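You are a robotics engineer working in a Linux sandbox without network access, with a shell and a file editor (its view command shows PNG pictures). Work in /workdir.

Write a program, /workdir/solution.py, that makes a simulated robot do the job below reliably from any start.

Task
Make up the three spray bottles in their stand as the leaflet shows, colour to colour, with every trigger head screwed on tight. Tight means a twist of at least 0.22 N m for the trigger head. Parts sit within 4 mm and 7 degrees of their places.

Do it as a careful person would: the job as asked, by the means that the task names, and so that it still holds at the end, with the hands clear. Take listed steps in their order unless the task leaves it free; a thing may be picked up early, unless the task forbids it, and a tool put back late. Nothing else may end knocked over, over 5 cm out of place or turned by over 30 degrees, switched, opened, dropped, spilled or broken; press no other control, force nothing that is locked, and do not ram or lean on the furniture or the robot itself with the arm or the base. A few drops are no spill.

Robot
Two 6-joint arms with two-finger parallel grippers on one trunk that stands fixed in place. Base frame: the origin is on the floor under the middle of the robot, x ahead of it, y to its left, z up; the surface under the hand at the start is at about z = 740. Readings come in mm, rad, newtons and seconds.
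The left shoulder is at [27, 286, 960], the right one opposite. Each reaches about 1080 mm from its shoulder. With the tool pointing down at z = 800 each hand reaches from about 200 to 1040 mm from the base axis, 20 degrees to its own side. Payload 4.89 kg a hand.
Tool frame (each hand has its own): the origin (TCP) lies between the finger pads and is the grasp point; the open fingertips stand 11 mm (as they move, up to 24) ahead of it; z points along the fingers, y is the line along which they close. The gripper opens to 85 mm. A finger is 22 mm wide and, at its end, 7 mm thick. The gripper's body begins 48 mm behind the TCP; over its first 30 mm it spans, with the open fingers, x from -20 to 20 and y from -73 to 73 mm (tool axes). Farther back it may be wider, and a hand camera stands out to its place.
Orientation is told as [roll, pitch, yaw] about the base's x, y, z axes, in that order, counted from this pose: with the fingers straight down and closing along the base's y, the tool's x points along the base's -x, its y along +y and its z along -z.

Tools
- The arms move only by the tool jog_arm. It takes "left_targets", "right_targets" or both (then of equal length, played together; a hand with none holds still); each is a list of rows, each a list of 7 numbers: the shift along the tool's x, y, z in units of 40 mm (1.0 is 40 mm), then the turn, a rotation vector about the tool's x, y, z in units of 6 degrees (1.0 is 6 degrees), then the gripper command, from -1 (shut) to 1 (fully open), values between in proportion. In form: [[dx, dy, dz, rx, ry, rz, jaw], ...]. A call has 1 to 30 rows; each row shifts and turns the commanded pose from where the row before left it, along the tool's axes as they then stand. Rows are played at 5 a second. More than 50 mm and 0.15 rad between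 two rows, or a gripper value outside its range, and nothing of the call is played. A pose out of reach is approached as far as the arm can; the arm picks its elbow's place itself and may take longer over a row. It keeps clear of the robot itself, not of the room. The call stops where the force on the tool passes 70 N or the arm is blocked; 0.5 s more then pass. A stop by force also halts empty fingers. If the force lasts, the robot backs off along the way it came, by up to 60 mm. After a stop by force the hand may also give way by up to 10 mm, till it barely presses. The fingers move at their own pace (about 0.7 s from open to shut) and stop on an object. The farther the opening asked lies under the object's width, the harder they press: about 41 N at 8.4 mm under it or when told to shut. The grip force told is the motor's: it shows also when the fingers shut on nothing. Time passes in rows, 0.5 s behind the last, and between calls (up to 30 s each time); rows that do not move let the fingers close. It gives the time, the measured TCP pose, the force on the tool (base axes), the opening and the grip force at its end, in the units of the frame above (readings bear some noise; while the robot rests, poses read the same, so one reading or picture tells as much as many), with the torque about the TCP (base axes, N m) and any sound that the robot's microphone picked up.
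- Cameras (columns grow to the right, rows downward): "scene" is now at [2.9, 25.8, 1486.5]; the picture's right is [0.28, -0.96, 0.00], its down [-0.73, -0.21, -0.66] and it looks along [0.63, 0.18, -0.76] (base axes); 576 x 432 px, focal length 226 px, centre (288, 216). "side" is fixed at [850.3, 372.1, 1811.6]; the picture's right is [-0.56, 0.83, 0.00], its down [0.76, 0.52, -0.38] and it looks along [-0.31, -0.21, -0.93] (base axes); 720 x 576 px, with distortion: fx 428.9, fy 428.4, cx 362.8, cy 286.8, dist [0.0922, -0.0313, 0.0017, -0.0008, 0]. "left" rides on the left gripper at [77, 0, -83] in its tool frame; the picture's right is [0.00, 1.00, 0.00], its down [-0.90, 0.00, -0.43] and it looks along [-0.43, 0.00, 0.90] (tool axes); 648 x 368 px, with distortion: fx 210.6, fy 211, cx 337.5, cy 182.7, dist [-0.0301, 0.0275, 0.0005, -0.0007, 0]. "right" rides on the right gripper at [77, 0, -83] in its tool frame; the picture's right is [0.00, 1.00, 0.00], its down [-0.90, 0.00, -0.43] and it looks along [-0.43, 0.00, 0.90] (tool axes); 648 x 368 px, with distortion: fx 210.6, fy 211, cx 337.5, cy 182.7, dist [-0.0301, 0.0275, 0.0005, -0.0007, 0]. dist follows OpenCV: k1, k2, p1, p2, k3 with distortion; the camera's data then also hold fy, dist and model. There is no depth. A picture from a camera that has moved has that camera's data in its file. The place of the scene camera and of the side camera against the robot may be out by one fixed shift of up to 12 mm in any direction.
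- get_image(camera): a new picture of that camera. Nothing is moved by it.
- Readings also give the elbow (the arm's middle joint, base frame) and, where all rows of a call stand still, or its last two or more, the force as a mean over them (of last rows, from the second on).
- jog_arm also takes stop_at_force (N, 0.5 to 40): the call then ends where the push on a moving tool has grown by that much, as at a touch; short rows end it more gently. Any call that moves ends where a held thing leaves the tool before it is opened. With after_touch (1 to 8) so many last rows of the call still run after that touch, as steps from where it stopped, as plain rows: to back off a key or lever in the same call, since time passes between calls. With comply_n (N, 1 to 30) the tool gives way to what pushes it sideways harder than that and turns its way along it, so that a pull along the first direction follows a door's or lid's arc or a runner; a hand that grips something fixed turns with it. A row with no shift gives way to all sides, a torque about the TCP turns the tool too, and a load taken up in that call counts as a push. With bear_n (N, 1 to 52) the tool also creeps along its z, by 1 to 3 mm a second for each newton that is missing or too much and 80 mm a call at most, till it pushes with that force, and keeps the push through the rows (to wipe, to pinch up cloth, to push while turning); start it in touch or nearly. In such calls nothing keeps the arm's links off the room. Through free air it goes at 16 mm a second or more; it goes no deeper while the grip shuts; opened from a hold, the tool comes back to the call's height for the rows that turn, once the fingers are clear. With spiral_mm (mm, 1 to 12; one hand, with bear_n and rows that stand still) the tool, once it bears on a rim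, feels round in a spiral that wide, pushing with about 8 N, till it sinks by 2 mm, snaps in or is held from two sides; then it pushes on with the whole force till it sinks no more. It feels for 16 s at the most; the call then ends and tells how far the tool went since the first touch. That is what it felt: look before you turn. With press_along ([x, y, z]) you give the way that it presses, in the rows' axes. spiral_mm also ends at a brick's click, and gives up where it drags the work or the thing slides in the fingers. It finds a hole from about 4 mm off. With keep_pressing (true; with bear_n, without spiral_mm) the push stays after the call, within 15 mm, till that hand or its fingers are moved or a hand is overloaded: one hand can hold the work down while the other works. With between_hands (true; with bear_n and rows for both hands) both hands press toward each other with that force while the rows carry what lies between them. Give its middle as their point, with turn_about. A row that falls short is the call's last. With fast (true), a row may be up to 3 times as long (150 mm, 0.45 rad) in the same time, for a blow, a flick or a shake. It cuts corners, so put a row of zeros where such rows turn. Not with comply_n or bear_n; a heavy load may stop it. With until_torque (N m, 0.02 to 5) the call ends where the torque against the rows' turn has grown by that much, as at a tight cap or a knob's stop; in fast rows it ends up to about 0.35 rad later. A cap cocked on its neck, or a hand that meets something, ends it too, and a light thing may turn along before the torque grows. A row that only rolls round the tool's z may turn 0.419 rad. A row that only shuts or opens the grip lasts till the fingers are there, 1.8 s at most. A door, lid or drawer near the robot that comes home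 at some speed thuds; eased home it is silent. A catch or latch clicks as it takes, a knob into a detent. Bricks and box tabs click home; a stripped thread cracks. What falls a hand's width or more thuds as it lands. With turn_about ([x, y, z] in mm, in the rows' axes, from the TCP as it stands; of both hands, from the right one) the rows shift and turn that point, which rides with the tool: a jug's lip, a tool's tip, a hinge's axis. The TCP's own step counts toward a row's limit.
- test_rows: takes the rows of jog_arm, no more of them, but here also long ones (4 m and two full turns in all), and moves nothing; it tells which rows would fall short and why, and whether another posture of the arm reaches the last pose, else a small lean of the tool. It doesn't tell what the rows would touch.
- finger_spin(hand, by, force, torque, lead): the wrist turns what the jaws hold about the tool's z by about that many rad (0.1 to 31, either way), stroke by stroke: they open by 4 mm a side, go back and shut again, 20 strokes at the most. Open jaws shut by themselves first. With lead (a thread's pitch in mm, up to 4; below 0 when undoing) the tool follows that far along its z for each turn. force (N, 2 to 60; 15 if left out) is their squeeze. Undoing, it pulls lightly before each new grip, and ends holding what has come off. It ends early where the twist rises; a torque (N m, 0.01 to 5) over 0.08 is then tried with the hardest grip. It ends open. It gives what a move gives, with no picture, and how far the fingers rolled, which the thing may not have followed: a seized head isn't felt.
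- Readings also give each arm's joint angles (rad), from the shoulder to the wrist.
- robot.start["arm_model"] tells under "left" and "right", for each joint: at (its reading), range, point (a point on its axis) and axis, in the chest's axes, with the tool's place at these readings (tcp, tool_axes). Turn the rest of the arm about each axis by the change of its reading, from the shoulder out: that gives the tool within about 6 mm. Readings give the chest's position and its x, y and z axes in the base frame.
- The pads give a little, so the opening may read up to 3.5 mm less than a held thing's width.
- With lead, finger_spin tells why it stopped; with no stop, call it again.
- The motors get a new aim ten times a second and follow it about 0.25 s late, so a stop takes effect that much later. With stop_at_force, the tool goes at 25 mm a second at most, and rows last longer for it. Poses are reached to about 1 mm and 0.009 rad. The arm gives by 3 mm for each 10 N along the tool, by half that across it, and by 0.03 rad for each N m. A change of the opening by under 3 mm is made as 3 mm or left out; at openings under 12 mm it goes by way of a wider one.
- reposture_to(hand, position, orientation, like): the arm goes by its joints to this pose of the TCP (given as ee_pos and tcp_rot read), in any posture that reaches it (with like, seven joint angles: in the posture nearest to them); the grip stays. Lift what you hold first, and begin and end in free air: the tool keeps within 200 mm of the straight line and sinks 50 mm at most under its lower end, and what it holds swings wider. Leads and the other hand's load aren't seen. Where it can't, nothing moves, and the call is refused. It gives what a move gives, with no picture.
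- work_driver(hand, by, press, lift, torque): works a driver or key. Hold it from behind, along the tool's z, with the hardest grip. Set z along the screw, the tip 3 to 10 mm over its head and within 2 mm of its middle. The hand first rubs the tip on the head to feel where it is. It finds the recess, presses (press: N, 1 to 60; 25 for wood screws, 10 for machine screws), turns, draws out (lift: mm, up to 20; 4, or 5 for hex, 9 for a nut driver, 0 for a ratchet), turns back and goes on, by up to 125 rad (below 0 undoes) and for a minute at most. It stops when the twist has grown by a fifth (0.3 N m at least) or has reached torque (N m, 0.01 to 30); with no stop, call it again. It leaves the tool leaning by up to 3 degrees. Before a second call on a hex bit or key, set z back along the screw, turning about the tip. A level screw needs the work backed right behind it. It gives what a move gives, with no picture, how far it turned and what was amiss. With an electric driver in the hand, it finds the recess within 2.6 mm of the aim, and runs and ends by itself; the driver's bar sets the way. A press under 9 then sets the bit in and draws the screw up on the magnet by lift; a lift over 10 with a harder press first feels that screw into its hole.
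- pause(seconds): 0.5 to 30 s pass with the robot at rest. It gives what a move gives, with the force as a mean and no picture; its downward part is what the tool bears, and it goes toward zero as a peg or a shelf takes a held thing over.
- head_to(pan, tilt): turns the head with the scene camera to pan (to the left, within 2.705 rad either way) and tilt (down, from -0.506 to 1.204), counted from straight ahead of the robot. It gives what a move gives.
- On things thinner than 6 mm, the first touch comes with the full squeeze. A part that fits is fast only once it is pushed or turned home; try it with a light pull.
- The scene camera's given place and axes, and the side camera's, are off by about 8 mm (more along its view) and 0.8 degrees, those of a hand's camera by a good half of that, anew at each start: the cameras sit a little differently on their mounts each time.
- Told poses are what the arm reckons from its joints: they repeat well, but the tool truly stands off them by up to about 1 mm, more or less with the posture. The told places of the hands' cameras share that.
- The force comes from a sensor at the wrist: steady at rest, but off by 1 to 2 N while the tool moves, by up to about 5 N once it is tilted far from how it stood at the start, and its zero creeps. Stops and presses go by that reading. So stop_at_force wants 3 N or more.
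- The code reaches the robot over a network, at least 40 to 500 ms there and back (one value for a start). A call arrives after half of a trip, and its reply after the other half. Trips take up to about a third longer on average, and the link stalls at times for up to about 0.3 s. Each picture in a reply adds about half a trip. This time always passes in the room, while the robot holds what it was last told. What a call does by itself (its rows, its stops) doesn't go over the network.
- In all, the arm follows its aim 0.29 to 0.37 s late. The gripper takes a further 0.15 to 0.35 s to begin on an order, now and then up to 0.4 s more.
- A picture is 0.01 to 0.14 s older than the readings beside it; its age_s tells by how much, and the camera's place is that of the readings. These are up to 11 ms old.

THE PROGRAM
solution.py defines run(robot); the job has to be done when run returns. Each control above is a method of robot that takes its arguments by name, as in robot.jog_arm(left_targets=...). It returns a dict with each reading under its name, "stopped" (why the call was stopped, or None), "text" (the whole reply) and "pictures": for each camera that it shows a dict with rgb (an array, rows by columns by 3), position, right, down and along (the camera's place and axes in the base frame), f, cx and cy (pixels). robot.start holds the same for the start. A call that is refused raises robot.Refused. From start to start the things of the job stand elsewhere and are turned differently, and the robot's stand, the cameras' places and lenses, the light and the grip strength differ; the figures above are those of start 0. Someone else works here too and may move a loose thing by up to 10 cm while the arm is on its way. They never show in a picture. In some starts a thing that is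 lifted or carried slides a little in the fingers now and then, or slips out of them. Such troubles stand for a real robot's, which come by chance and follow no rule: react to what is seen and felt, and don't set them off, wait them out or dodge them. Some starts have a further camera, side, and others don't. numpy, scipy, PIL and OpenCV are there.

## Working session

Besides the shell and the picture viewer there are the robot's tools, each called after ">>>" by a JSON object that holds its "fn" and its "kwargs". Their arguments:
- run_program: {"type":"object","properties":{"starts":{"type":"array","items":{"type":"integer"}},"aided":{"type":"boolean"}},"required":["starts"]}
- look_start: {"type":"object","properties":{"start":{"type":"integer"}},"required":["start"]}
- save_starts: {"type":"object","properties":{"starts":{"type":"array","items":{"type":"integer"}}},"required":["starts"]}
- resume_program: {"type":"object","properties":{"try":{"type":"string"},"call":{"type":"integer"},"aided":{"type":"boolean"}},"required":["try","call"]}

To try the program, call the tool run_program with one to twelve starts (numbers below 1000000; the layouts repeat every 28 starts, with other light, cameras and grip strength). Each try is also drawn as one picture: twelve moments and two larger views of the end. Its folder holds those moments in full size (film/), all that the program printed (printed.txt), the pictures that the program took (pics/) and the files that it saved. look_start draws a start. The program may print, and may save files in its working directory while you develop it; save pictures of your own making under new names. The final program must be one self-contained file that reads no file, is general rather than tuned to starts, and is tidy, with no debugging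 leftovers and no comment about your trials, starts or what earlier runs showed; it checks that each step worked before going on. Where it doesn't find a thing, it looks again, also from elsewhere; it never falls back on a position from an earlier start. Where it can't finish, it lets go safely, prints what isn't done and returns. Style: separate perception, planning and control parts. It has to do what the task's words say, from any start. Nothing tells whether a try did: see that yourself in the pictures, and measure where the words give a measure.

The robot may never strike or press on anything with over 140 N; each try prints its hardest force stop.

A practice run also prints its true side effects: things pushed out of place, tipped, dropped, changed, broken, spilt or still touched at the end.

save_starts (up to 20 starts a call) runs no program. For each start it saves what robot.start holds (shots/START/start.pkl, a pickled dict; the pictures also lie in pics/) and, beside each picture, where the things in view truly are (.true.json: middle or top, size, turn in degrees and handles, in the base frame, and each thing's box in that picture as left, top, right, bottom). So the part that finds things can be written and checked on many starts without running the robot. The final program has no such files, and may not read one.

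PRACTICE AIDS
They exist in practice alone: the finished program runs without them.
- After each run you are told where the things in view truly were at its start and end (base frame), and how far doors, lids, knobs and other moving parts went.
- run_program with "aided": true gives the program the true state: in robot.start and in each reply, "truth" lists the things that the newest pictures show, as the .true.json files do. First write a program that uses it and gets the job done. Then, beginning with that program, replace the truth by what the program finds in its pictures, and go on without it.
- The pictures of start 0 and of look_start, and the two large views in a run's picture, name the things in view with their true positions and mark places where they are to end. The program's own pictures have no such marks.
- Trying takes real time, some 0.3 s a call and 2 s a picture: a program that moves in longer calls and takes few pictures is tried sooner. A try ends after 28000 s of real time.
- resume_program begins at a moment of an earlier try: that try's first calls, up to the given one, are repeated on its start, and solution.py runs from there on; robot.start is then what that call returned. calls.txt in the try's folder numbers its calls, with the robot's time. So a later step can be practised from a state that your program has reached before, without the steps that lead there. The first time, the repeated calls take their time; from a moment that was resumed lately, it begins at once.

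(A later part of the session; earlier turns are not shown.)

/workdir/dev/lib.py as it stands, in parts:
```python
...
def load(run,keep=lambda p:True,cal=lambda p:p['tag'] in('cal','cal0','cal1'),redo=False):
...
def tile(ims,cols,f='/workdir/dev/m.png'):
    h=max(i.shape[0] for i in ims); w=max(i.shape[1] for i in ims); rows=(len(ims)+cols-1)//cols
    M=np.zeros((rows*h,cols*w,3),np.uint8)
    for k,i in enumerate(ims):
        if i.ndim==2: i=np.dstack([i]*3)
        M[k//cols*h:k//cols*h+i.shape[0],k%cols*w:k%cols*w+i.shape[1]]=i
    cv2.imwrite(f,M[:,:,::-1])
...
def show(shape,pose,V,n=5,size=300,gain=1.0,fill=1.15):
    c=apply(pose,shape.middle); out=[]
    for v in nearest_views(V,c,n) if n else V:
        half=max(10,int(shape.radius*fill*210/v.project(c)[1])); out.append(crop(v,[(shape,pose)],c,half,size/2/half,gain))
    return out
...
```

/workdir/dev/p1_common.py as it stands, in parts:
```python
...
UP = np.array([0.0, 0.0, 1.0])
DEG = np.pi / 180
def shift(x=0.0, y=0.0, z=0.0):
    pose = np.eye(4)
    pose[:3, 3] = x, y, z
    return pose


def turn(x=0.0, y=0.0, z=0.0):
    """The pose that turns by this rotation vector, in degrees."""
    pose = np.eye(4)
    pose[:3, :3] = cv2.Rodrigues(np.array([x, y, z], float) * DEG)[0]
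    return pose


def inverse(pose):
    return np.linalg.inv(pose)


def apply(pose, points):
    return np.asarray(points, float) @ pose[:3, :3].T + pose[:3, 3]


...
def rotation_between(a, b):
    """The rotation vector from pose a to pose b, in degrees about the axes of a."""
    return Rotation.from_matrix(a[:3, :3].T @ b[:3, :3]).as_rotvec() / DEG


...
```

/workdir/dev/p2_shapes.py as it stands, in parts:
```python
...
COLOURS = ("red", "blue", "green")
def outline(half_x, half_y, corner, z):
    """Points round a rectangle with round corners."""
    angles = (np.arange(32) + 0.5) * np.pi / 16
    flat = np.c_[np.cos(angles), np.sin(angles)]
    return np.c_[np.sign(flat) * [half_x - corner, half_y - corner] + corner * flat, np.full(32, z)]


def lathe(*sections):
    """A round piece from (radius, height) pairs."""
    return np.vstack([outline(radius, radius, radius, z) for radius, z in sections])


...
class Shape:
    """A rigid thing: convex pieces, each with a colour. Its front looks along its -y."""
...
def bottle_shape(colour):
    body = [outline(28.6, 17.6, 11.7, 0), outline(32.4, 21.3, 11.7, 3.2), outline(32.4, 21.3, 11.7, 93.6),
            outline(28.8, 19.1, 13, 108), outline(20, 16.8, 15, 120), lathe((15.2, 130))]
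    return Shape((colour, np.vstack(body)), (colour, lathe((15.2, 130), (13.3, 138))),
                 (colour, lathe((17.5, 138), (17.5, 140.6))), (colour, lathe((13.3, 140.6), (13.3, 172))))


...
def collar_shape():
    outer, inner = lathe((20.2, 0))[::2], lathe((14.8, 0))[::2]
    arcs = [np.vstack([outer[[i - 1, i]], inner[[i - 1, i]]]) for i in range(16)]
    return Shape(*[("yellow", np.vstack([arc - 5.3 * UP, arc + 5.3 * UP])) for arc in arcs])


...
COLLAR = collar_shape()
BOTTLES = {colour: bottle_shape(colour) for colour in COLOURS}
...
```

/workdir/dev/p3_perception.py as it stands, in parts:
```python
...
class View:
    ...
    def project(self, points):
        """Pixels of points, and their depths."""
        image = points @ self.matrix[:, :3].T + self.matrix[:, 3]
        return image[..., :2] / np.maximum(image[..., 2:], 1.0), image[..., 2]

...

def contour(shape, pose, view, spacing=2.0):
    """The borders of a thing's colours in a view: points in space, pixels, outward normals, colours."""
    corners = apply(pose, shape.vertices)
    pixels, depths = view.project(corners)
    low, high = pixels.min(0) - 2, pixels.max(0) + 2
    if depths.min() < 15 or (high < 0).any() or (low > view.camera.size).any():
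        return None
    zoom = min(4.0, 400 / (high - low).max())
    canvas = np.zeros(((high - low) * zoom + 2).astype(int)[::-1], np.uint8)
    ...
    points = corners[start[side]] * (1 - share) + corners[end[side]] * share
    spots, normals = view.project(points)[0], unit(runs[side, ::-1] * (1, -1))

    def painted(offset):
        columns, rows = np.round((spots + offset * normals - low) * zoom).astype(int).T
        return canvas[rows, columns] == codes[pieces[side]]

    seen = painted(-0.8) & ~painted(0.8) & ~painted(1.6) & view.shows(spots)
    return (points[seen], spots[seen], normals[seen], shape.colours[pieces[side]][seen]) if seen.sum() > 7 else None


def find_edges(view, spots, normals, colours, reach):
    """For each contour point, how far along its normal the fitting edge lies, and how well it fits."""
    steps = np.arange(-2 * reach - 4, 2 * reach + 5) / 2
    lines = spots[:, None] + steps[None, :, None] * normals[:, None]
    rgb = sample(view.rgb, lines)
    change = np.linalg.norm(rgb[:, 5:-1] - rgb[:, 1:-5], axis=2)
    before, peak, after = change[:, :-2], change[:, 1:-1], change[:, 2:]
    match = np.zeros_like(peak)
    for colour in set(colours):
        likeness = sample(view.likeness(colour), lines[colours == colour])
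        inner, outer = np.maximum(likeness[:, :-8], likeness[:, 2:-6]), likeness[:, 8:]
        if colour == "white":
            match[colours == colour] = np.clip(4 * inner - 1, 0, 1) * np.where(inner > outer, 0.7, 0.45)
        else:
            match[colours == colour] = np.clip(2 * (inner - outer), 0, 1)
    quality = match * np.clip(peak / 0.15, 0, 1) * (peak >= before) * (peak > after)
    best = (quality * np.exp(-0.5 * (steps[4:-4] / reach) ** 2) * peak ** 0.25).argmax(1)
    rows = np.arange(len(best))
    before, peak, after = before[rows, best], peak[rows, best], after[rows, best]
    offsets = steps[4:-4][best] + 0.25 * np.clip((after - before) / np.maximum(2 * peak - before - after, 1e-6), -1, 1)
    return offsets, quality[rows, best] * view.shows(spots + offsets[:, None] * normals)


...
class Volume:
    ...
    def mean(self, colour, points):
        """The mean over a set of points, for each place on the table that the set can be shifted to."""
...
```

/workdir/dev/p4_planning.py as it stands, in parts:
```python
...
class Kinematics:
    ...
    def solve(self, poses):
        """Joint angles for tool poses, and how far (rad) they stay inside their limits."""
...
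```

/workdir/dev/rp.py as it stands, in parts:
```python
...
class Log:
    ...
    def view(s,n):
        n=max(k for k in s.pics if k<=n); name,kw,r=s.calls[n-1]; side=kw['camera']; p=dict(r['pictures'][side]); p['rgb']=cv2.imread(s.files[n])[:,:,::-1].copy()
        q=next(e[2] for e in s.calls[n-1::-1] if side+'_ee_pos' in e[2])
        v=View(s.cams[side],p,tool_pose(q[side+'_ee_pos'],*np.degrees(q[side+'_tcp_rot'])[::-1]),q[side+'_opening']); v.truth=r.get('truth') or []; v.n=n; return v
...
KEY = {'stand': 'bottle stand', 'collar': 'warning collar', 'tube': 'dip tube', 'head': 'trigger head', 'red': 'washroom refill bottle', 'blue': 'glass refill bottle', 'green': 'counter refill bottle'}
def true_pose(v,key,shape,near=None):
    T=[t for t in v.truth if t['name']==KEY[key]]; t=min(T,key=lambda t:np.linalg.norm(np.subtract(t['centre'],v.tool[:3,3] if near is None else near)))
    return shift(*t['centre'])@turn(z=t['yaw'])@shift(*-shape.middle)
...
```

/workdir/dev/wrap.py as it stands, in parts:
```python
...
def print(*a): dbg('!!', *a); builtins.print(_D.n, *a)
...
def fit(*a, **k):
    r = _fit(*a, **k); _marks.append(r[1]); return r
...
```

View /workdir/dev/m.png

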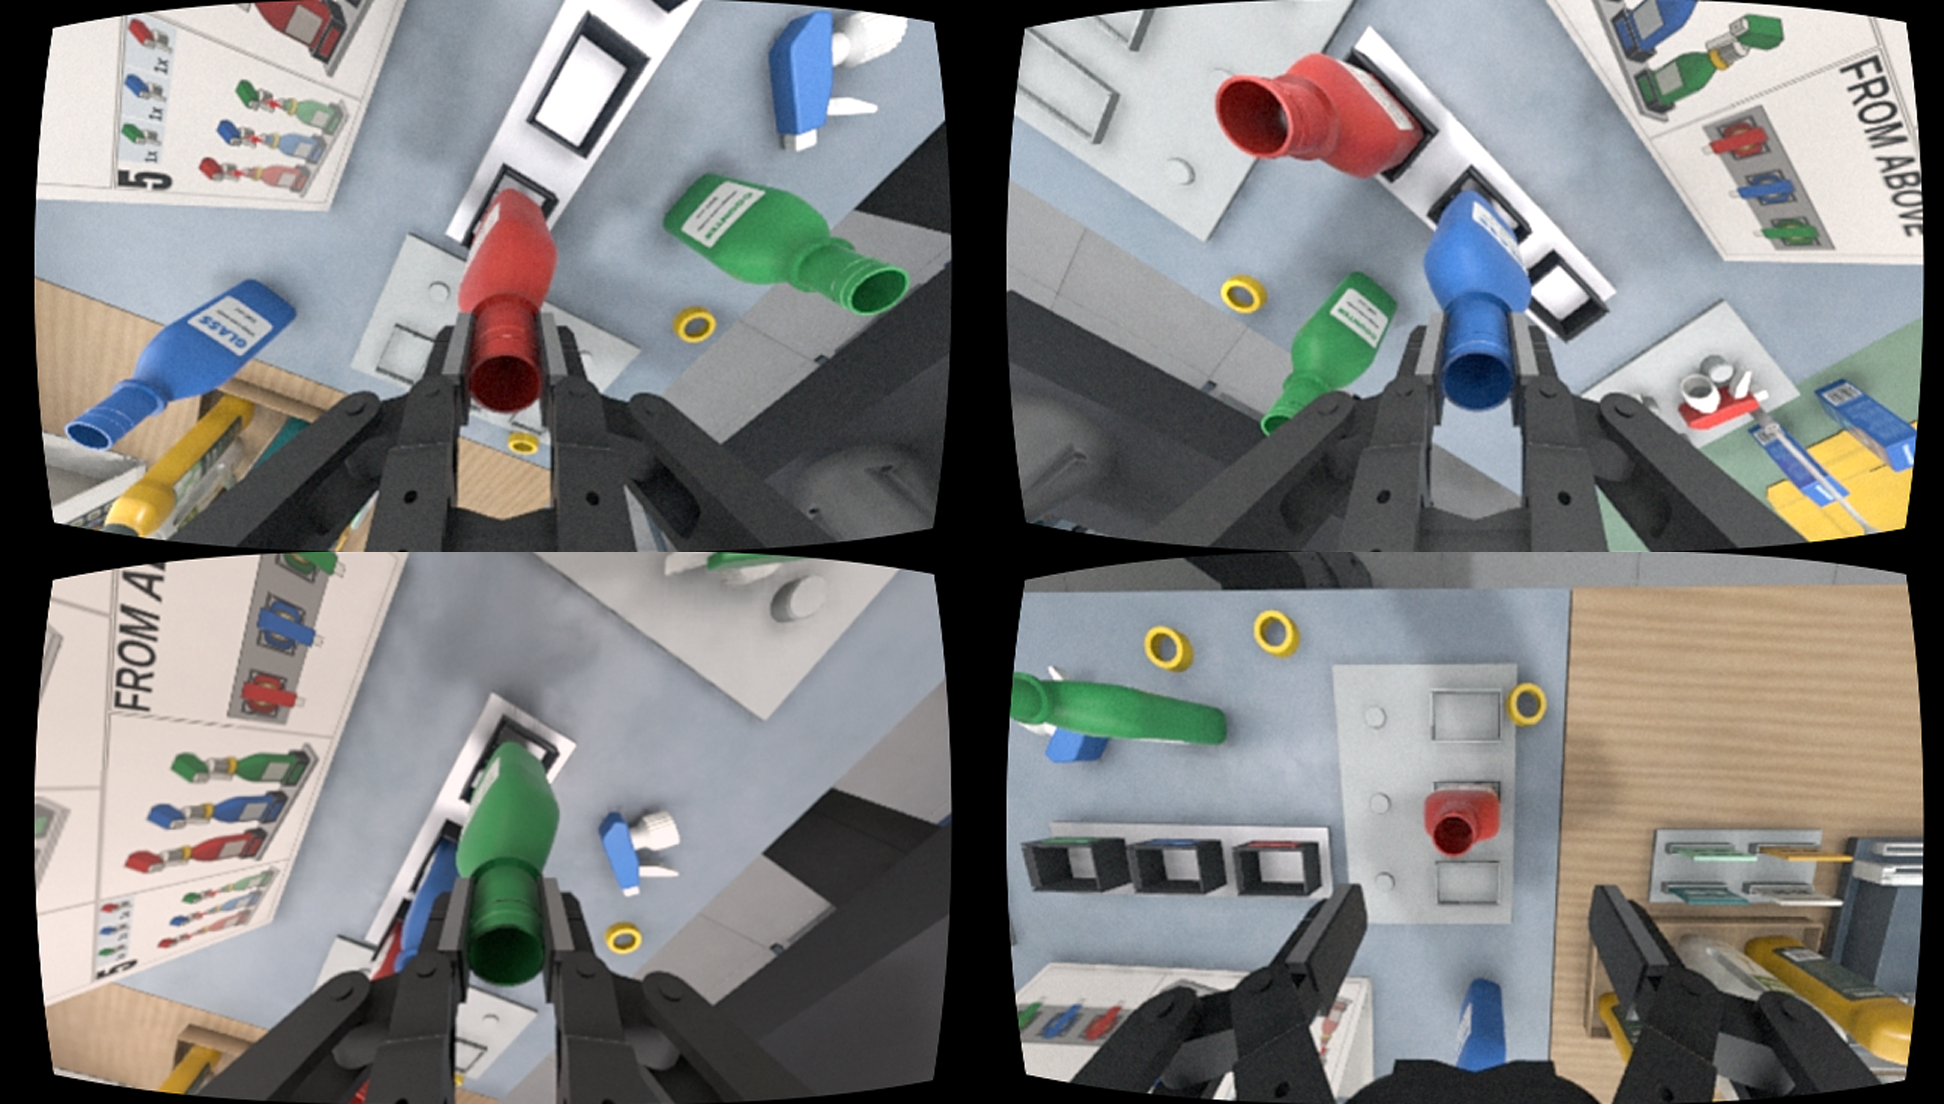

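```bash
cd /workdir/dev && export OMP_NUM_THREADS=1 && cat > sf.py <<'E'
"""shape fitting: parameters + one pose per group of views"""
from rp import *
import inspect
src=open('p3_perception.py').read(); a=src.index('def contour('); b=src.index('def find_edges')
exec(src[a:b].replace('def contour(','def contour2(').replace('shape.colours[pieces[side]][seen]) if','shape.colours[pieces[side]][seen],start[side][seen],end[side][seen],share[seen]) if'))
def shapefit(make,p0,sig,groups,reaches=(4,3,2,2,2,2,2,2),play=(.6,.6,.6,.5,.5,1)):
    """groups: list of [colour, pose, views]"""
    p=np.array(p0,float); P=len(p); G=len(groups); moved=np.zeros(P+6*G); st=1/np.r_[sig,np.tile(play,G)]**2
    for reach in reaches:
        N=np.diag(st); r=-st*moved; marks=[]
        dV=np.array([make(p+.1*np.eye(P)[k],'red').vertices-make(p,'red').vertices for k in range(P)])/.1
        for g,(col,pose,views) in enumerate(groups):
            sh=make(p,col); c=apply(pose,sh.middle)
            for v in views:
                s=contour2(sh,pose,v)
                if s is None: continue
                pts,spots,nor,cols,i,j,sr=s; off,q=find_edges(v,spots,nor,cols,reach)
                sl=nor@v.matrix[:2,:3]-np.outer((nor*spots).sum(1),v.matrix[2,:3]); sl/=v.project(pts)[1][:,None]
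                d=(dV[:,i]*(1-sr)+dV[:,j]*sr)@pose[:3,:3].T
                J=np.zeros((len(pts),len(moved))); J[:,:P]=(d*sl).sum(2).T; J[:,P+6*g:P+6*g+6]=np.c_[sl,np.cross(pts-c,sl)*DEG]
                w=q/(1+(off/(reach*.45))**2)*4/reach**2*.5
                N+=(J.T*w)@J; r+=(J.T*w)@off; marks.append(np.mean(q*np.exp(-.5*(off/.8)**2)))
        step=np.linalg.solve(N,r); moved+=step; p+=step[:P]
        for g,grp in enumerate(groups):
            c=apply(grp[1],make(p,'red').middle); s=step[P+6*g:P+6*g+6]; grp[1]=shift(*(c+s[:3]))@turn(*s[3:])@shift(*-c)@grp[1]
        print(reach,'%.3f'%np.mean(marks),p.round(1))
    print('sd',np.sqrt(np.diag(np.linalg.inv(N)))[:P].round(2)); print('pose moves',moved[P:].reshape(-1,6).round(1))
    return p
def gather(L,key,shape,a,b,far=300,upright=True):
    G={}
    for v in L.views(a,b):
        for t in v.truth:
            if t['name']==KEY[key] and (t['tilt']<2 or not upright) and np.linalg.norm(t['centre']-v.eye)<far:
                G.setdefault(tuple(t['centre'])+(t['yaw'],),[key if key in COLOURS else None,shift(*t['centre'])@turn(z=t['yaw'])@shift(*-shape.middle),[]])[2].append(v)
    return list(G.values())
E
cat > t1.py <<'E'
from sf import *
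L=Log('013')
groups=[g for c in COLOURS for g in gather(L,c,BOTTLES[c],115,235,330)]
print([(g[0],len(g[2])) for g in groups])
Z=[100,108,116]
def make(p,col):
    hx,hy,c,x0,y0,z1,x1,y1,c1,x2,y2,c2,x3,y3,c3,r4,r5,rr,ra,rb,rn,top=p
    body=[outline(x0,y0,c,0),outline(hx,hy,c,3.2),outline(hx,hy,c,z1),outline(x1,y1,c1,100),outline(x2,y2,c2,108),outline(x3,y3,c3,118)]
    return Shape((col,np.vstack(body)),(col,np.vstack([outline(x3,y3,c3,118),lathe((r4,128))])),(col,lathe((r4,128),(r5,138))),(col,lathe((rr,ra),(rr,rb))),(col,lathe((rn,rb),(rn,top))))
p0=[32.4,21.3,11.7,28.6,17.6,90,31,20.5,12,28.8,19.1,13,21,17,15,15.2,13.3,17.5,138,140.6,13.3,172]
p=shapefit(make,p0,[3]*len(p0),groups,(4,4,3,3,3,2,2,2,2,2,2))
ims=[]
for g in groups:
    if len(g[2]): ims+=show(make(p,g[0]),g[1],g[2],2,380,fill=.9)
tile(ims[:15],5)
E
python t1.py
```

```text
[('red', 6), ('red', 1), ('red', 1), ('red', 15), ('blue', 8), ('blue', 1), ('blue', 1), ('blue', 16), ('green', 14), ('green', 1), ('green', 1), ('green', 6)]
4 0.404 [ 32.2  21.   12.4  28.1  17.1  92.4  31.2  20.2  13.7  28.9  18.4  12.7  22.5  17.1  14.9  15.8  13.1  17.5 138.  141.   13.2 172. ]
4 0.549 [ 32.3  20.8  12.7  28.1  16.3  93.3  31.2  19.9  13.8  28.9  17.8  12.2  23.   17.   14.5  15.8  13.1  17.4 138.2 141.3  13.3 171.8]
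3 0.583 [ 32.3  20.8  12.7  28.5  16.5  93.6  31.1  19.6  13.1  29.   17.7  12.4  23.4  16.9  14.5  15.9  13.2  17.5 138.4 141.5  13.4 171.8]
3 0.582 [ 32.3  20.7  12.7  28.4  16.2  93.8  31.   19.1  11.7  29.   17.7  12.3  23.6  16.8  14.4  15.9  13.   17.4 138.5 141.7  13.4 171.8]
3 0.587 [ 32.4  20.7  12.8  28.5  16.   93.7  31.1  19.4  12.3  28.9  17.4  11.9  23.7  16.8  14.4  15.9  13.3  17.4 138.6 141.8  13.4 171.8]
2 0.593 [ 32.4  20.8  12.8  28.6  16.   93.7  31.   19.   11.3  28.9  17.7  12.2  23.9  16.9  14.8  15.9  13.3  17.4 138.7 141.9  13.4 171.8]
2 0.609 [ 32.4  20.8  12.8  28.3  15.8  93.6  31.   19.1  11.3  28.8  17.5  11.8  24.1  17.   15.1  15.9  13.5  17.4 138.7 142.   13.4 171.8]
2 0.614 [ 32.4  20.9  12.8  28.6  15.6  93.6  30.9  18.6  10.3  28.9  18.   12.7  24.2  16.9  15.2  16.   13.4  17.4 138.8 142.   13.4 171.9]
2 0.613 [ 32.4  20.9  12.9  28.6  15.9  93.6  30.9  19.1  10.9  28.8  17.8  12.2  24.3  17.   15.4  16.   13.4  17.4 138.9 142.   13.4 171.9]
2 0.615 [ 32.4  20.9  12.9  28.6  15.8  93.6  30.8  18.7  10.2  28.8  17.6  11.9  24.2  17.   15.3  16.   13.4  17.4 138.8 142.   13.4 171.9]
2 0.615 [ 32.4  20.9  12.9  28.6  15.8  93.5  30.9  19.2  11.1  28.8  17.7  12.   24.2  17.   15.3  16.   13.4  17.4 138.8 142.   13.4 171.9]
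sd [0.08 0.1  0.28 3.   0.69 0.49 0.33 0.73 1.76 0.14 0.38 0.92 0.2  0.18 0.61 0.24 1.15 0.07 0.38 0.28 0.04 0.19]
pose moves [[ 0.1 -0.3  0.7 -0.3 -0.1  0.1]
 [ 0.5  0.7  0.1  0.2 -0.6  0.8]
 [ 0.8  1.   0.1  0.2 -0.5  1. ]
 [-0.1 -1.2 -1.   0.1 -0.4 -0.7]
 [ 0.3 -0.5  0.6  0.2 -0.1  0.3]
 [-0.3 -2.1  0.5 -0.1  0.2 -0.9]
 [ 0.1 -1.6  0.2 -0.2  0.2 -0.8]
 [-0.3 -1.  -0.9  0.1  0.1  1.5]
 [ 0.6 -1.4  0.2 -0.1  0.4  0.2]
 [ 1.4  0.3 -0.5 -0.1 -0.2  1.2]
 [ 1.1  0.2 -0.6  0.2 -0.   0.8]
 [ 0.   0.1 -0.2  0.4  1.1  0.1]]
```

View /workdir/dev/m.png

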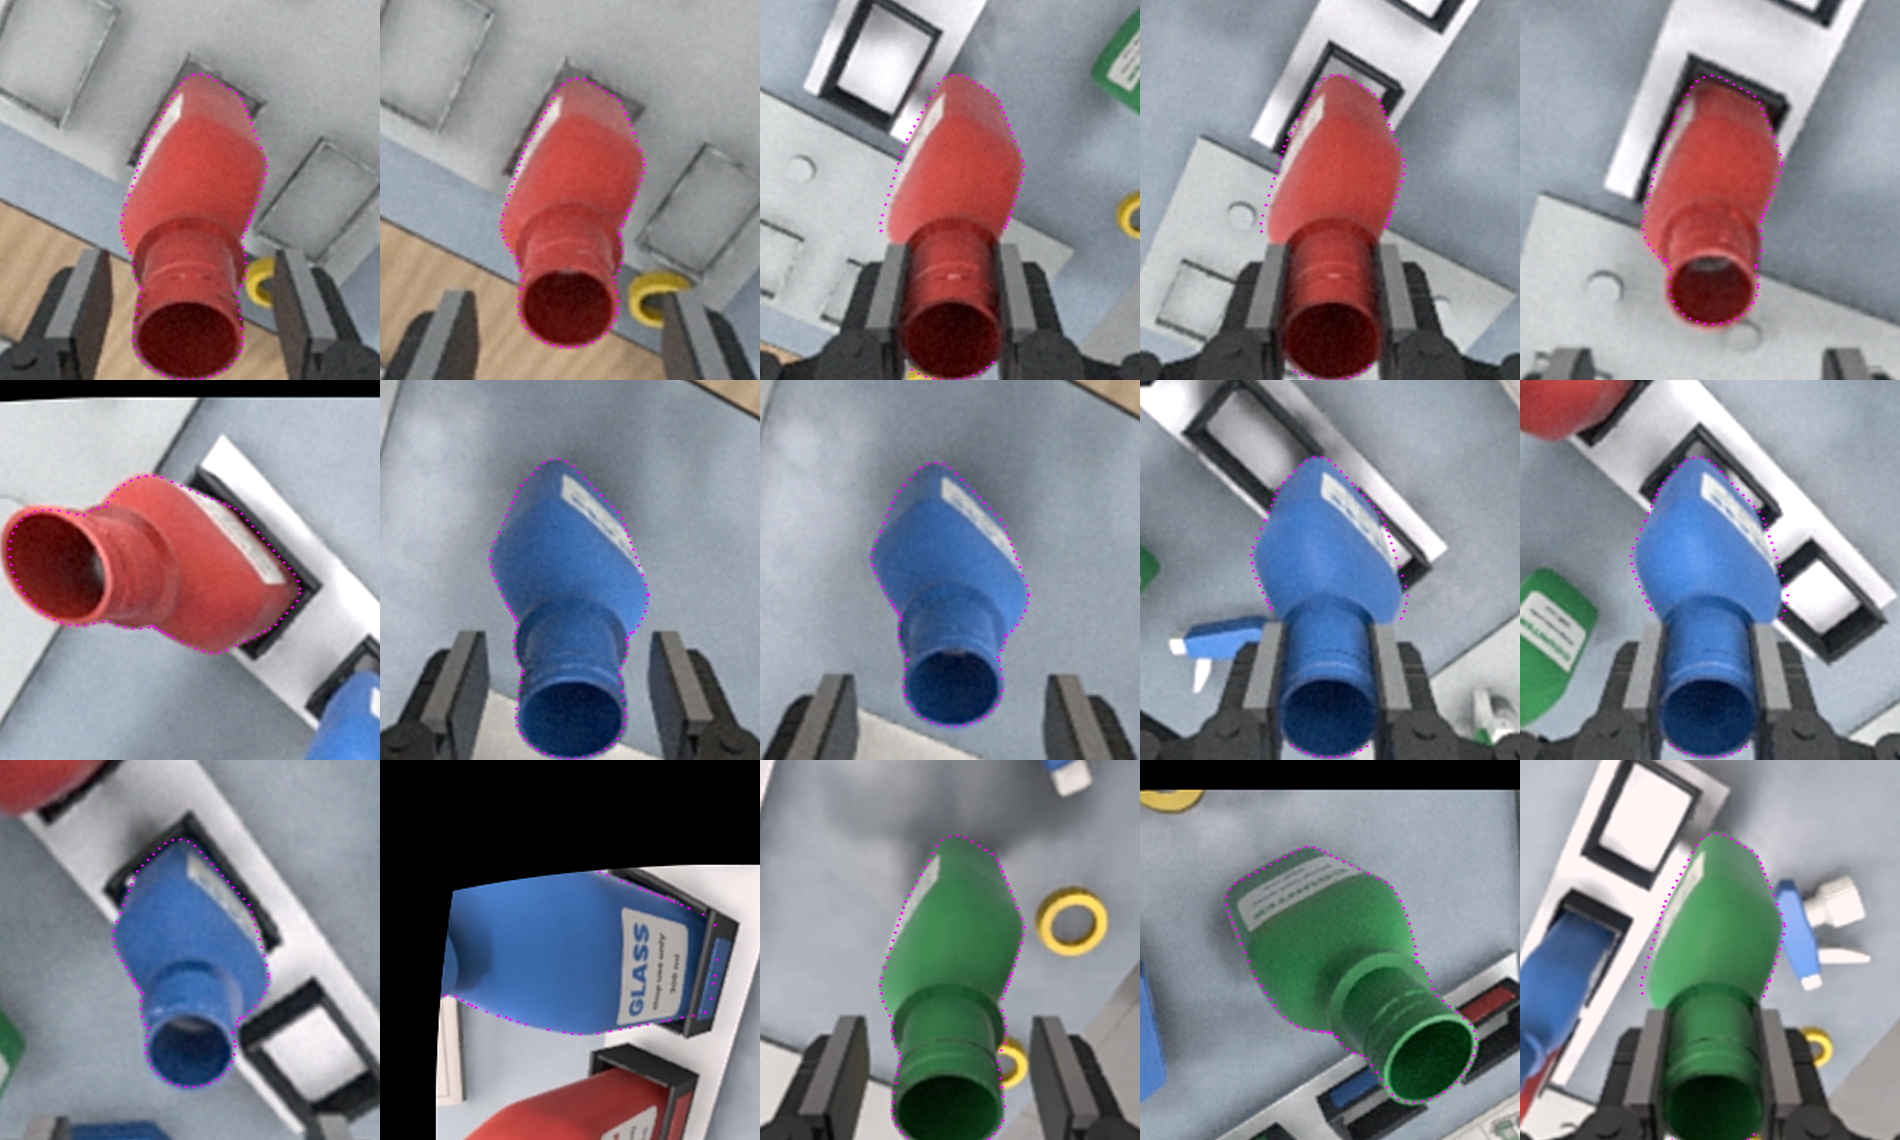

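```bash
cd /workdir/dev && export OMP_NUM_THREADS=1 && cat > t1.py <<'E'
from sf import *
L=Log('013')
def bottle(col):
    body=[outline(28.6,16.5,12.5,0),outline(32.4,20.9,12.8,3.2),outline(32.4,20.9,12.8,93.6),outline(28.8,17.8,12.2,108),outline(24.2,17,15.3,118),lathe((16,128))]
    return Shape((col,np.vstack(body)),(col,lathe((16,128),(13.4,138))),(col,lathe((17.4,138.5),(17.4,141.5))),(col,lathe((13.4,141.5),(13.4,172))))
for n,c in ((144,'red'),(175,'blue'),(207,'green')):
    v=L.view(n); T=true_pose(v,c,BOTTLES[c])
    for s in (1,.95,.92,.9,.88,.85):
        S=v.tool@np.diag([1,s,1,1])@inverse(v.tool)
        p,m=fit(bottle(c),S@T,[v],(2,1,2,1,1,2),(6,4,3,2,2,2),v.tool[:3,:3],apply(v.tool,(0,0,16)))
        d=p@inverse(S@T); print(c,s,'%.2f'%m,(apply(p,(0,0,86))-apply(T,(0,0,86))).round(1),rotation_between(np.eye(4),d).round(1))
# collars
groups=[]
for a,b in ((217,233),(342,358),(399,415),(457,473)):
    groups+=[g for g in gather(L,'collar',COLLAR,a,b,260) if len(g[2])>2]
print([(g[1][:3,3],len(g[2])) for g in groups])
def make(p,col):
    ro,ri,h,b=p
    o,i,o2=lathe((ro,0))[::2],lathe((ri,0))[::2],lathe((ro-b,0))[::2]
    return Shape(*[("yellow",np.vstack([np.vstack([o2[[k-1,k]],i[[k-1,k]]])+s*h*UP for s in (-1,1)]+[o[[k-1,k]]+s*(h-1.5)*UP for s in (-1,1)])) for k in range(16)])
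p=shapefit(make,[20.5,14.8,5.3,.5],[3,3,3,1],groups,play=(.6,.6,.3,.5,.5,1))
ims=[]
for g in groups: ims+=show(make(p,0),g[1],g[2],3,300,fill=1.2)
for n in (240,365,422):
    v=L.view(n); ims+=show(make(p,0),true_pose(v,'collar',COLLAR),[v],1,300,fill=1.2); print([t for t in v.truth if 'collar' in t['name']][0])
tile(ims[:18],6)
E
python t1.py
```

```text
red 1 0.60 [-0.   1.6 -1.1] [-0.  -0.7  4.3]
red 0.95 0.68 [-0.2  0.7 -0.1] [ 0.  -0.4  2. ]
red 0.92 0.69 [-0.  -0.   0.7] [ 0.2 -0.2  0.3]
red 0.9 0.66 [-0.1 -0.3  1.1] [ 0.2 -0.1 -0.6]
red 0.88 0.62 [-0.7 -0.5  1.2] [ 0.1  0.2 -0.2]
red 0.85 0.59 [-1.5 -0.5  1.1] [ 0.   0.7 -0.8]
blue 1 0.61 [-1.2 -2.6 -1.7] [ 0.1 -0.1 -3.3]
blue 0.95 0.78 [-0.3 -1.2  0. ] [ 0.1  0.1 -1.1]
blue 0.92 0.75 [ 0.3 -0.4  1.2] [0.  0.2 0.6]
blue 0.9 0.69 [0.4 0.1 1.5] [0.1 0.2 1.2]
blue 0.88 0.62 [0.5 0.7 1.8] [0.2 0.2 1.7]
blue 0.85 0.51 [0.6 1.4 2.1] [0.5 0.  2.6]
green 1 0.46 [-0.2  0.8 -2.4] [-0.1 -0.4  4.1]
green 0.95 0.59 [ 0.2 -0.3 -1.3] [ 0.1 -0.4  1.4]
green 0.92 0.59 [ 0.4 -1.  -0.5] [ 0.3 -0.3 -0.4]
green 0.9 0.55 [-0.1 -1.4 -0.3] [ 0.1 -0.   0. ]
green 0.88 0.54 [-0.3 -1.6 -0. ] [ 0.1  0.2 -0.9]
green 0.85 0.48 [-0.8 -1.8  0.2] [ 0.1  0.7 -2.4]
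[(array([369., 234., 745.]), 6), (array([355., 353., 745.]), 6), (array([369., 234., 745.]), 6), (array([604., 227., 899.]), 6)]
4 0.408 [21.  14.8  5.5  0.3]
3 0.548 [21.  14.7  5.1  0. ]
2 0.571 [20.9 14.7  5.1 -0.1]
2 0.581 [21.3 14.7  5.1  0.4]
2 0.578 [21.2 14.7  5.   0.3]
2 0.581 [21.1 14.7  5.   0.3]
2 0.587 [21.  14.7  4.9  0.2]
2 0.590 [20.9 14.7  4.9  0. ]
sd [0.07 0.07 0.14 0.1 ]
pose moves [[ 0.3 -0.5 -0.1 -0.1  0.1  0.1]
 [ 0.1 -0.1 -0.1 -0.3  0.2  0.5]
 [-0.7 -1.2  0.6  0.   0.2  0.3]
 [ 0.   0.   0.   0.   0.   0. ]]
{'name': 'warning collar', 'centre': [428.0, 620.0, 751.0], 'size': [44.0, 44.0, 11.0], 'yaw': 154.0, 'tilt': 15, 'foot_top_z': [738.0, 764.0]}
{'name': 'warning collar', 'centre': [604.0, 228.0, 939.0], 'size': [44.0, 44.0, 11.0], 'yaw': 100.0, 'tilt': 4, 'foot_top_z': [931.0, 946.0]}
{'name': 'warning collar', 'centre': [431.0, 612.0, 754.0], 'size': [44.0, 44.0, 11.0], 'yaw': 156.0, 'tilt': 23, 'foot_top_z': [737.0, 770.0]}
```

View /workdir/dev/m.png

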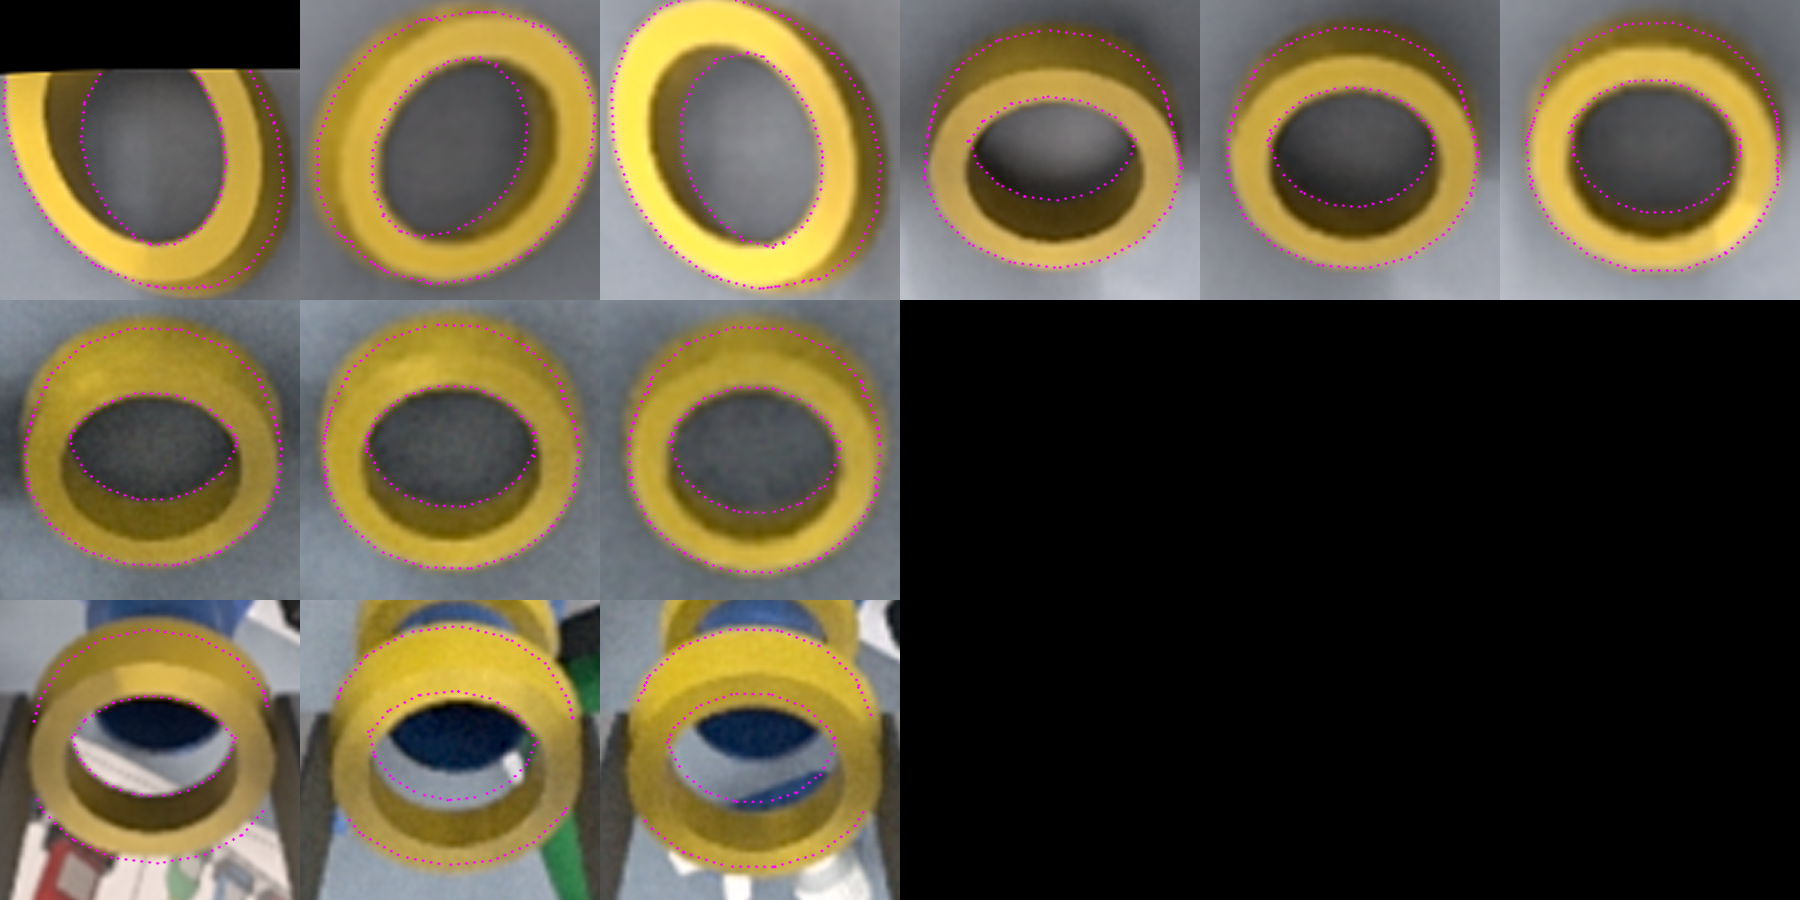

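```bash
cd /workdir/dev && export OMP_NUM_THREADS=1 && cat > t1.py <<'E'
from sf import *
L=Log('013')
groups=[]
for a,b in ((217,233),(342,358),(399,415),(457,473)):
    groups+=[g for g in gather(L,'collar',COLLAR,a,b,260) if len(g[2])>2 and g[1][2,3]<800]
def make(p,col):
    rb,rt,ib,it,h=p
    o,i=lathe((rb,-h),(rt,h))[::2].reshape(2,16,3),lathe((ib,-h),(it,h))[::2].reshape(2,16,3)
    return Shape(*[("yellow",np.vstack([*o[:,[k-1,k]],*i[:,[k-1,k]]])) for k in range(16)])
p=shapefit(make,[22,20.5,14.8,14.8,5.3],[3,3,3,3,3],groups,play=(.6,.6,.3,.5,.5,1))
ims=[]
for g in groups: ims+=show(make(p,0),g[1],g[2],3,250,fill=1.2)
for n in (240,365,422):
    v=L.view(n); T=true_pose(v,'collar',COLLAR)
    for s in (1,.97,.94):
        S=v.tool@np.diag([1,s,1,1])@inverse(v.tool)
        q,m=fit(make(p,0),S@T,[v],(2,1,2,1,4,2),(6,4,3,2,2,2),v.tool[:3,:3],apply(v.tool,(0,0,16)))
        print(n,s,'%.2f'%m,(q[:3,3]-T[:3,3]).round(1),rotation_between(np.eye(4),q@inverse(S@T)).round(1))
        if s==1: ims+=show(make(p,0),q,[v],1,250,fill=1.2)
tile(ims[:18],6)
E
python t1.py; head -5 lay.txt | cut -c1-900; python - <<'E'
import glob,json,collections
C=collections.defaultdict(collections.Counter)
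for d in glob.glob('/workdir/shots/*'):
    seen=set()
    for f in glob.glob(d+'/**/*.true.json',recursive=True):
        J=json.load(open(f)); J=J if isinstance(J,list) else J.get('things',J)
        for t in J:
            if 'centre' in t and any(k in t['name'] for k in ('collar','dip tube','trigger head','refill')):
                k=(t['name'],tuple(t['centre']))
                if k not in seen: seen.add(k); C[t['name']][int(round(t['tilt']/5)*5)]+=1
for k,v in C.items(): print(k,sorted(v.items()))
E
```

```text
4 0.565 [22.  20.5 15.4 14.5  5.7]
3 0.745 [22.  20.5 15.8 14.5  5.8]
2 0.764 [22.  20.5 15.9 14.5  5.9]
2 0.771 [22.  20.5 15.9 14.5  5.9]
2 0.771 [22.  20.5 15.9 14.5  5.9]
2 0.769 [22.  20.5 16.  14.5  5.9]
2 0.768 [22.  20.5 16.  14.5  5.9]
2 0.770 [22.  20.5 16.  14.5  5.9]
sd [0.05 0.07 0.11 0.07 0.11]
pose moves [[ 0.2 -0.3 -0.4 -0.2 -0.1  0.1]
 [-0.1  0.1 -0.6 -0.1  0.1  0.3]
 [-0.4 -1.   0.4 -0.   0.2  0.3]]
240 1 0.63 [-0.  -0.2 -1.3] [-0.  -0.1 -0.2]
240 0.97 0.57 [-0.7 -0.6 -0.4] [-0.2  0.1  0. ]
240 0.94 0.50 [-1.2 -0.8  0.5] [-0.2 -0.1  0.1]
365 1 0.71 [ 0.4 -0.9  0.5] [-0.6  1.5 -0.4]
365 0.97 0.66 [ 0.6 -0.4  1.4] [-0.5  1.3 -0.6]
365 0.94 0.57 [ 0.6 -0.   1.9] [-0.5  1.2 -0.4]
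422 1 0.83 [-0.3 -0.7  1.1] [ 0.2 -0.7 -0.2]
422 0.97 0.76 [ 0.3 -0.4  2. ] [ 0.3 -0.8 -0.4]
422 0.94 0.68 [ 0.6 -0.1  2.6] [ 0.3 -0.6 -0.1]
== 0 4 [608.1, 145.8, 1089.2] [567.2, -264.7, 1114.4] [0.283, 0.855]
 | bottle(604,227,763 y-91 t0) | counter(446,251,826 y86 t0) | dip(475,-194,835 y-90 t0) (571,-194) (666,-195) | glass(796,571,826 y160 t0) | spray(849,214,873 y-92 t0) | trigger(439,121,757 y55 t94) (541,-97,782 y125 t0) (646,-136,765 y-99 t94) | warning(355,353,745 y157 t0) (369,234,745 y-174 t0) (428,620,751 y154 t15) | washroom(535,555,834 y-90 t0)
== 1 4 [540.4, 150.0, 1083.3] [581.0, -380.2, 1067.3] [0.22, 0.986]
   ?? {'name': 'yellow display tray left inner wall', 'centre': [655.0, -431.0, 741.0], 'handles': [[655.0, -412.0, 741.0]], 'moves': 'turns', 'axis': [1.0, 0.0, 0.0], 'pivot': [655.0, -457.0, 741.0], 'now': 0.0, 'shut_open': [90.0, 0.0]}
 | bottle(522,159,763 y-89 t0) | counter(386,285,826 y7 t0) | dip(357,-233,835 y-86 t0) (452,-226) (546,-220) | glass(417,205,826 y141 t0) | trigger(330,57,757 y-140 t94) (445,-120,782 y-176 t0) (638,-134,757 y89 t94) | warning(439,600,745 y-95 t0) (523,582,745 y128 t0) (643,554,751 y-137 t14) | washroom(485,505,834 y-90 t0)
washroom refill bottle [(0, 28)]
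warning collar [(0, 61), (10, 4), (15, 15), (20, 4)]
dip tube [(0, 84)]
glass refill bottle [(0, 19), (90, 9)]
counter refill bottle [(0, 20), (90, 8)]
trigger head [(0, 25), (85, 10), (90, 12), (95, 28), (100, 3), (105, 6)]
```

View /workdir/dev/m.png

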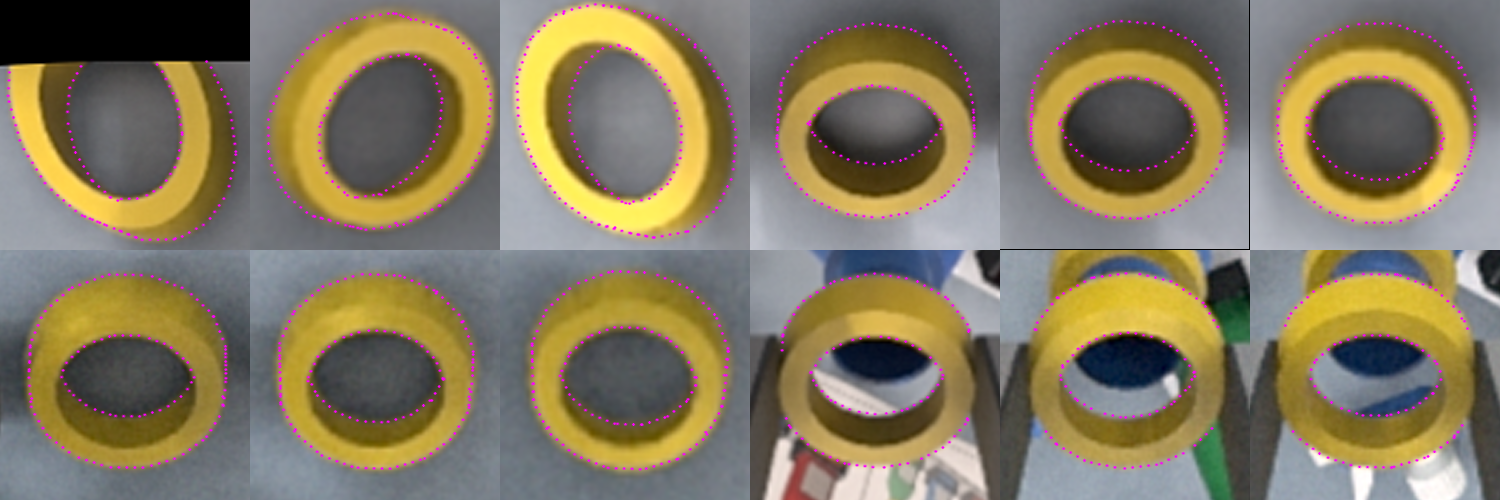

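```bash
cd /workdir/dev && export OMP_NUM_THREADS=1
python - <<'E'
import re
def sub(f,a,b,n=1):
    s=open(f).read(); assert s.count(a)>=1,(f,a); open(f,'w').write(s.replace(a,b) if n==0 else s.replace(a,b,n))
def between(f,a,b,new):
    s=open(f).read(); i=s.index(a); j=s.index(b,i) if b else len(s); open(f,'w').write(s[:i]+new+s[j:])
open('ed.py','w').write('''def sub(f,a,b):
    s=open(f).read(); assert s.count(a)==1,(f,a,s.count(a)); open(f,'w').write(s.replace(a,b))
def between(f,a,b,new):
    s=open(f).read(); assert s.count(a)==1,(f,a,s.count(a)); i=s.index(a); j=s.index(b,i+1) if b else len(s); open(f,'w').write(s[:i]+new+s[j:])
P1,P2,P3,P4,P5,P6='p1_common.py p2_shapes.py p3_perception.py p4_planning.py p5_control.py p6_job.py'.split()
''')
E
python - <<'E'
from ed import *
between(P2,'def bottle_shape','def head_shape','''def bottle_shape(colour):
    body = [outline(28.6, 16.5, 12.5, 0), outline(32.4, 20.9, 12.8, 3.2), outline(32.4, 20.9, 12.8, 93.6),
            outline(28.8, 17.8, 12.2, 108), outline(24.2, 17, 15.3, 118), lathe((16, 128))]
    return Shape((colour, np.vstack(body)), (colour, lathe((16, 128), (13.4, 138))),
                 (colour, lathe((17.4, 138.3), (17.4, 141.3))), (colour, lathe((13.4, 141.3), (13.4, 172))))


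''')
between(P2,'def collar_shape','def stand_shape','''def collar_shape():
    rims = lathe((22, -5.8), (20.5, 5.8), (16, -5.8), (14.5, 5.8))[::2].reshape(4, 16, 3)
    return Shape(*[("yellow", np.vstack(rims[:, [i - 1, i]])) for i in range(16)])


''')
E
cat ev.py; python ev.py 0 > e0.txt & python ev.py 1 > e1.txt; wait; cat e0.txt e1.txt | cut -c1-330
```

```text
from lib import *
KEY={'stand':'bottle stand','collar':'collar','tube':'dip','head':'trigger head','red':'washroom','blue':'glass ref','green':'counter'}
for r in RUNS[int(sys.argv[1])::2]:
    A=load(r); V=A[::3]; T=truth(A); t=time.time(); S=Scene(); S.take_in([A[k:k+3] for k in range(0,51,3)]); S.find_spots(V); o=[]; pickle.dump(([p.pose for p in S.parts],S.clutter,S.spots),open(f'../runs/{r}/scene.pkl','wb'))
    for p in S.parts:
        if p.pose is None: o.append('NO '+p.name); continue
        q=S.match(p,p.pose,nearest_views(V,p.middle,7))[1]
        u=min([t for t in T if KEY.get(p.kind,KEY.get(p.colour)) in t['name']],key=lambda t:np.linalg.norm(p.middle-t['centre'])); e=p.middle-u['centre']; x=''
        if p.kind=='stand':
            P,order,sure=read_marks(p.pose,V); x=' M%.1f %s y%.1f'%(sure,''.join(c[0] for c in order),wrap(yaw_of(P)-u['yaw']))
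        o.append('%s%.0f:%.0f%s'%(p.kind[0],q*100,np.linalg.norm(e),x)+(' t%.0f'%(tilt_of(p.pose)-u['tilt']) if abs(tilt_of(p.pose)-u['tilt'])>3 else ''))
    print(r[4:],round(time.time()-t),len(S.spots),' | '.join(o))
start11 40 170 s70:1 M0.1 rbg y0.3 | b69:3 | b65:2 | b70:1 | h65:2 | h61:0 | h60:2 | c79:1 | c80:0 | c79:0 | t49:1 | t47:2 | t45:2
start19 40 131 s65:0 M1.1 rbg y-0.1 | b75:1 | b74:1 | b74:1 | h64:1 | h59:2 | h71:1 | c83:2 | c81:1 | c65:1 | t45:1 | t43:1 | t42:1
start25 42 161 s74:2 M1.5 rbg y0.5 | b79:3 | b74:3 | b75:1 | h64:2 | h64:0 | h71:1 | c83:1 | c81:2 | c77:3 | t46:1 | t43:1 | t43:2
start4 41 211 s64:1 M4.3 rbg y0.1 | b75:3 | b75:2 | b78:2 | h62:2 | h59:2 | h68:2 | c79:2 | c78:1 | c77:1 | t45:3 | t47:3 | t44:2
start8 44 132 s67:1 M0.0 rbg y0.2 | b75:2 | b77:1 | b73:1 | h65:1 | h66:2 | h62:1 | c76:2 | c73:1 | c71:2 | t48:1 | t47:2 | t45:1
start12 41 212 s70:1 M0.4 rbg y0.4 | b78:1 | b75:0 | b69:0 | h66:2 | h66:2 | h57:1 | c85:1 | c82:1 | c75:1 | t49:0 | t48:1 | t47:2
start22 41 166 s68:1 M0.6 rbg y0.4 | b79:2 | b83:1 | b81:1 | h67:2 | h61:2 | h77:2 | c83:1 | c82:1 | c68:2 | t48:2 | t47:2 | t43:2
start27 43 242 s75:0 M0.6 rbg y0.2 | b75:2 | b55:1 | b76:1 | h62:1 | h65:1 | h67:2 | c81:1 | c76:1 | c75:1 | t47:1 | t44:1 | t44:1
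start5 43 203 s78:1 M0.2 rbg y-0.3 | b78:1 | b67:1 | b75:1 | h66:2 | h61:2 | h63:1 | c85:1 | c84:1 | c83:1 | t46:2 | t44:1 | t43:1
start9 40 172 s65:1 M1.4 rbg y-0.3 | b72:2 | b63:1 | b68:1 | h72:3 | h63:1 | h70:1 | c76:2 | c73:2 t3 | c70:2 t4 | t48:2 | t46:2 | t42:2
```

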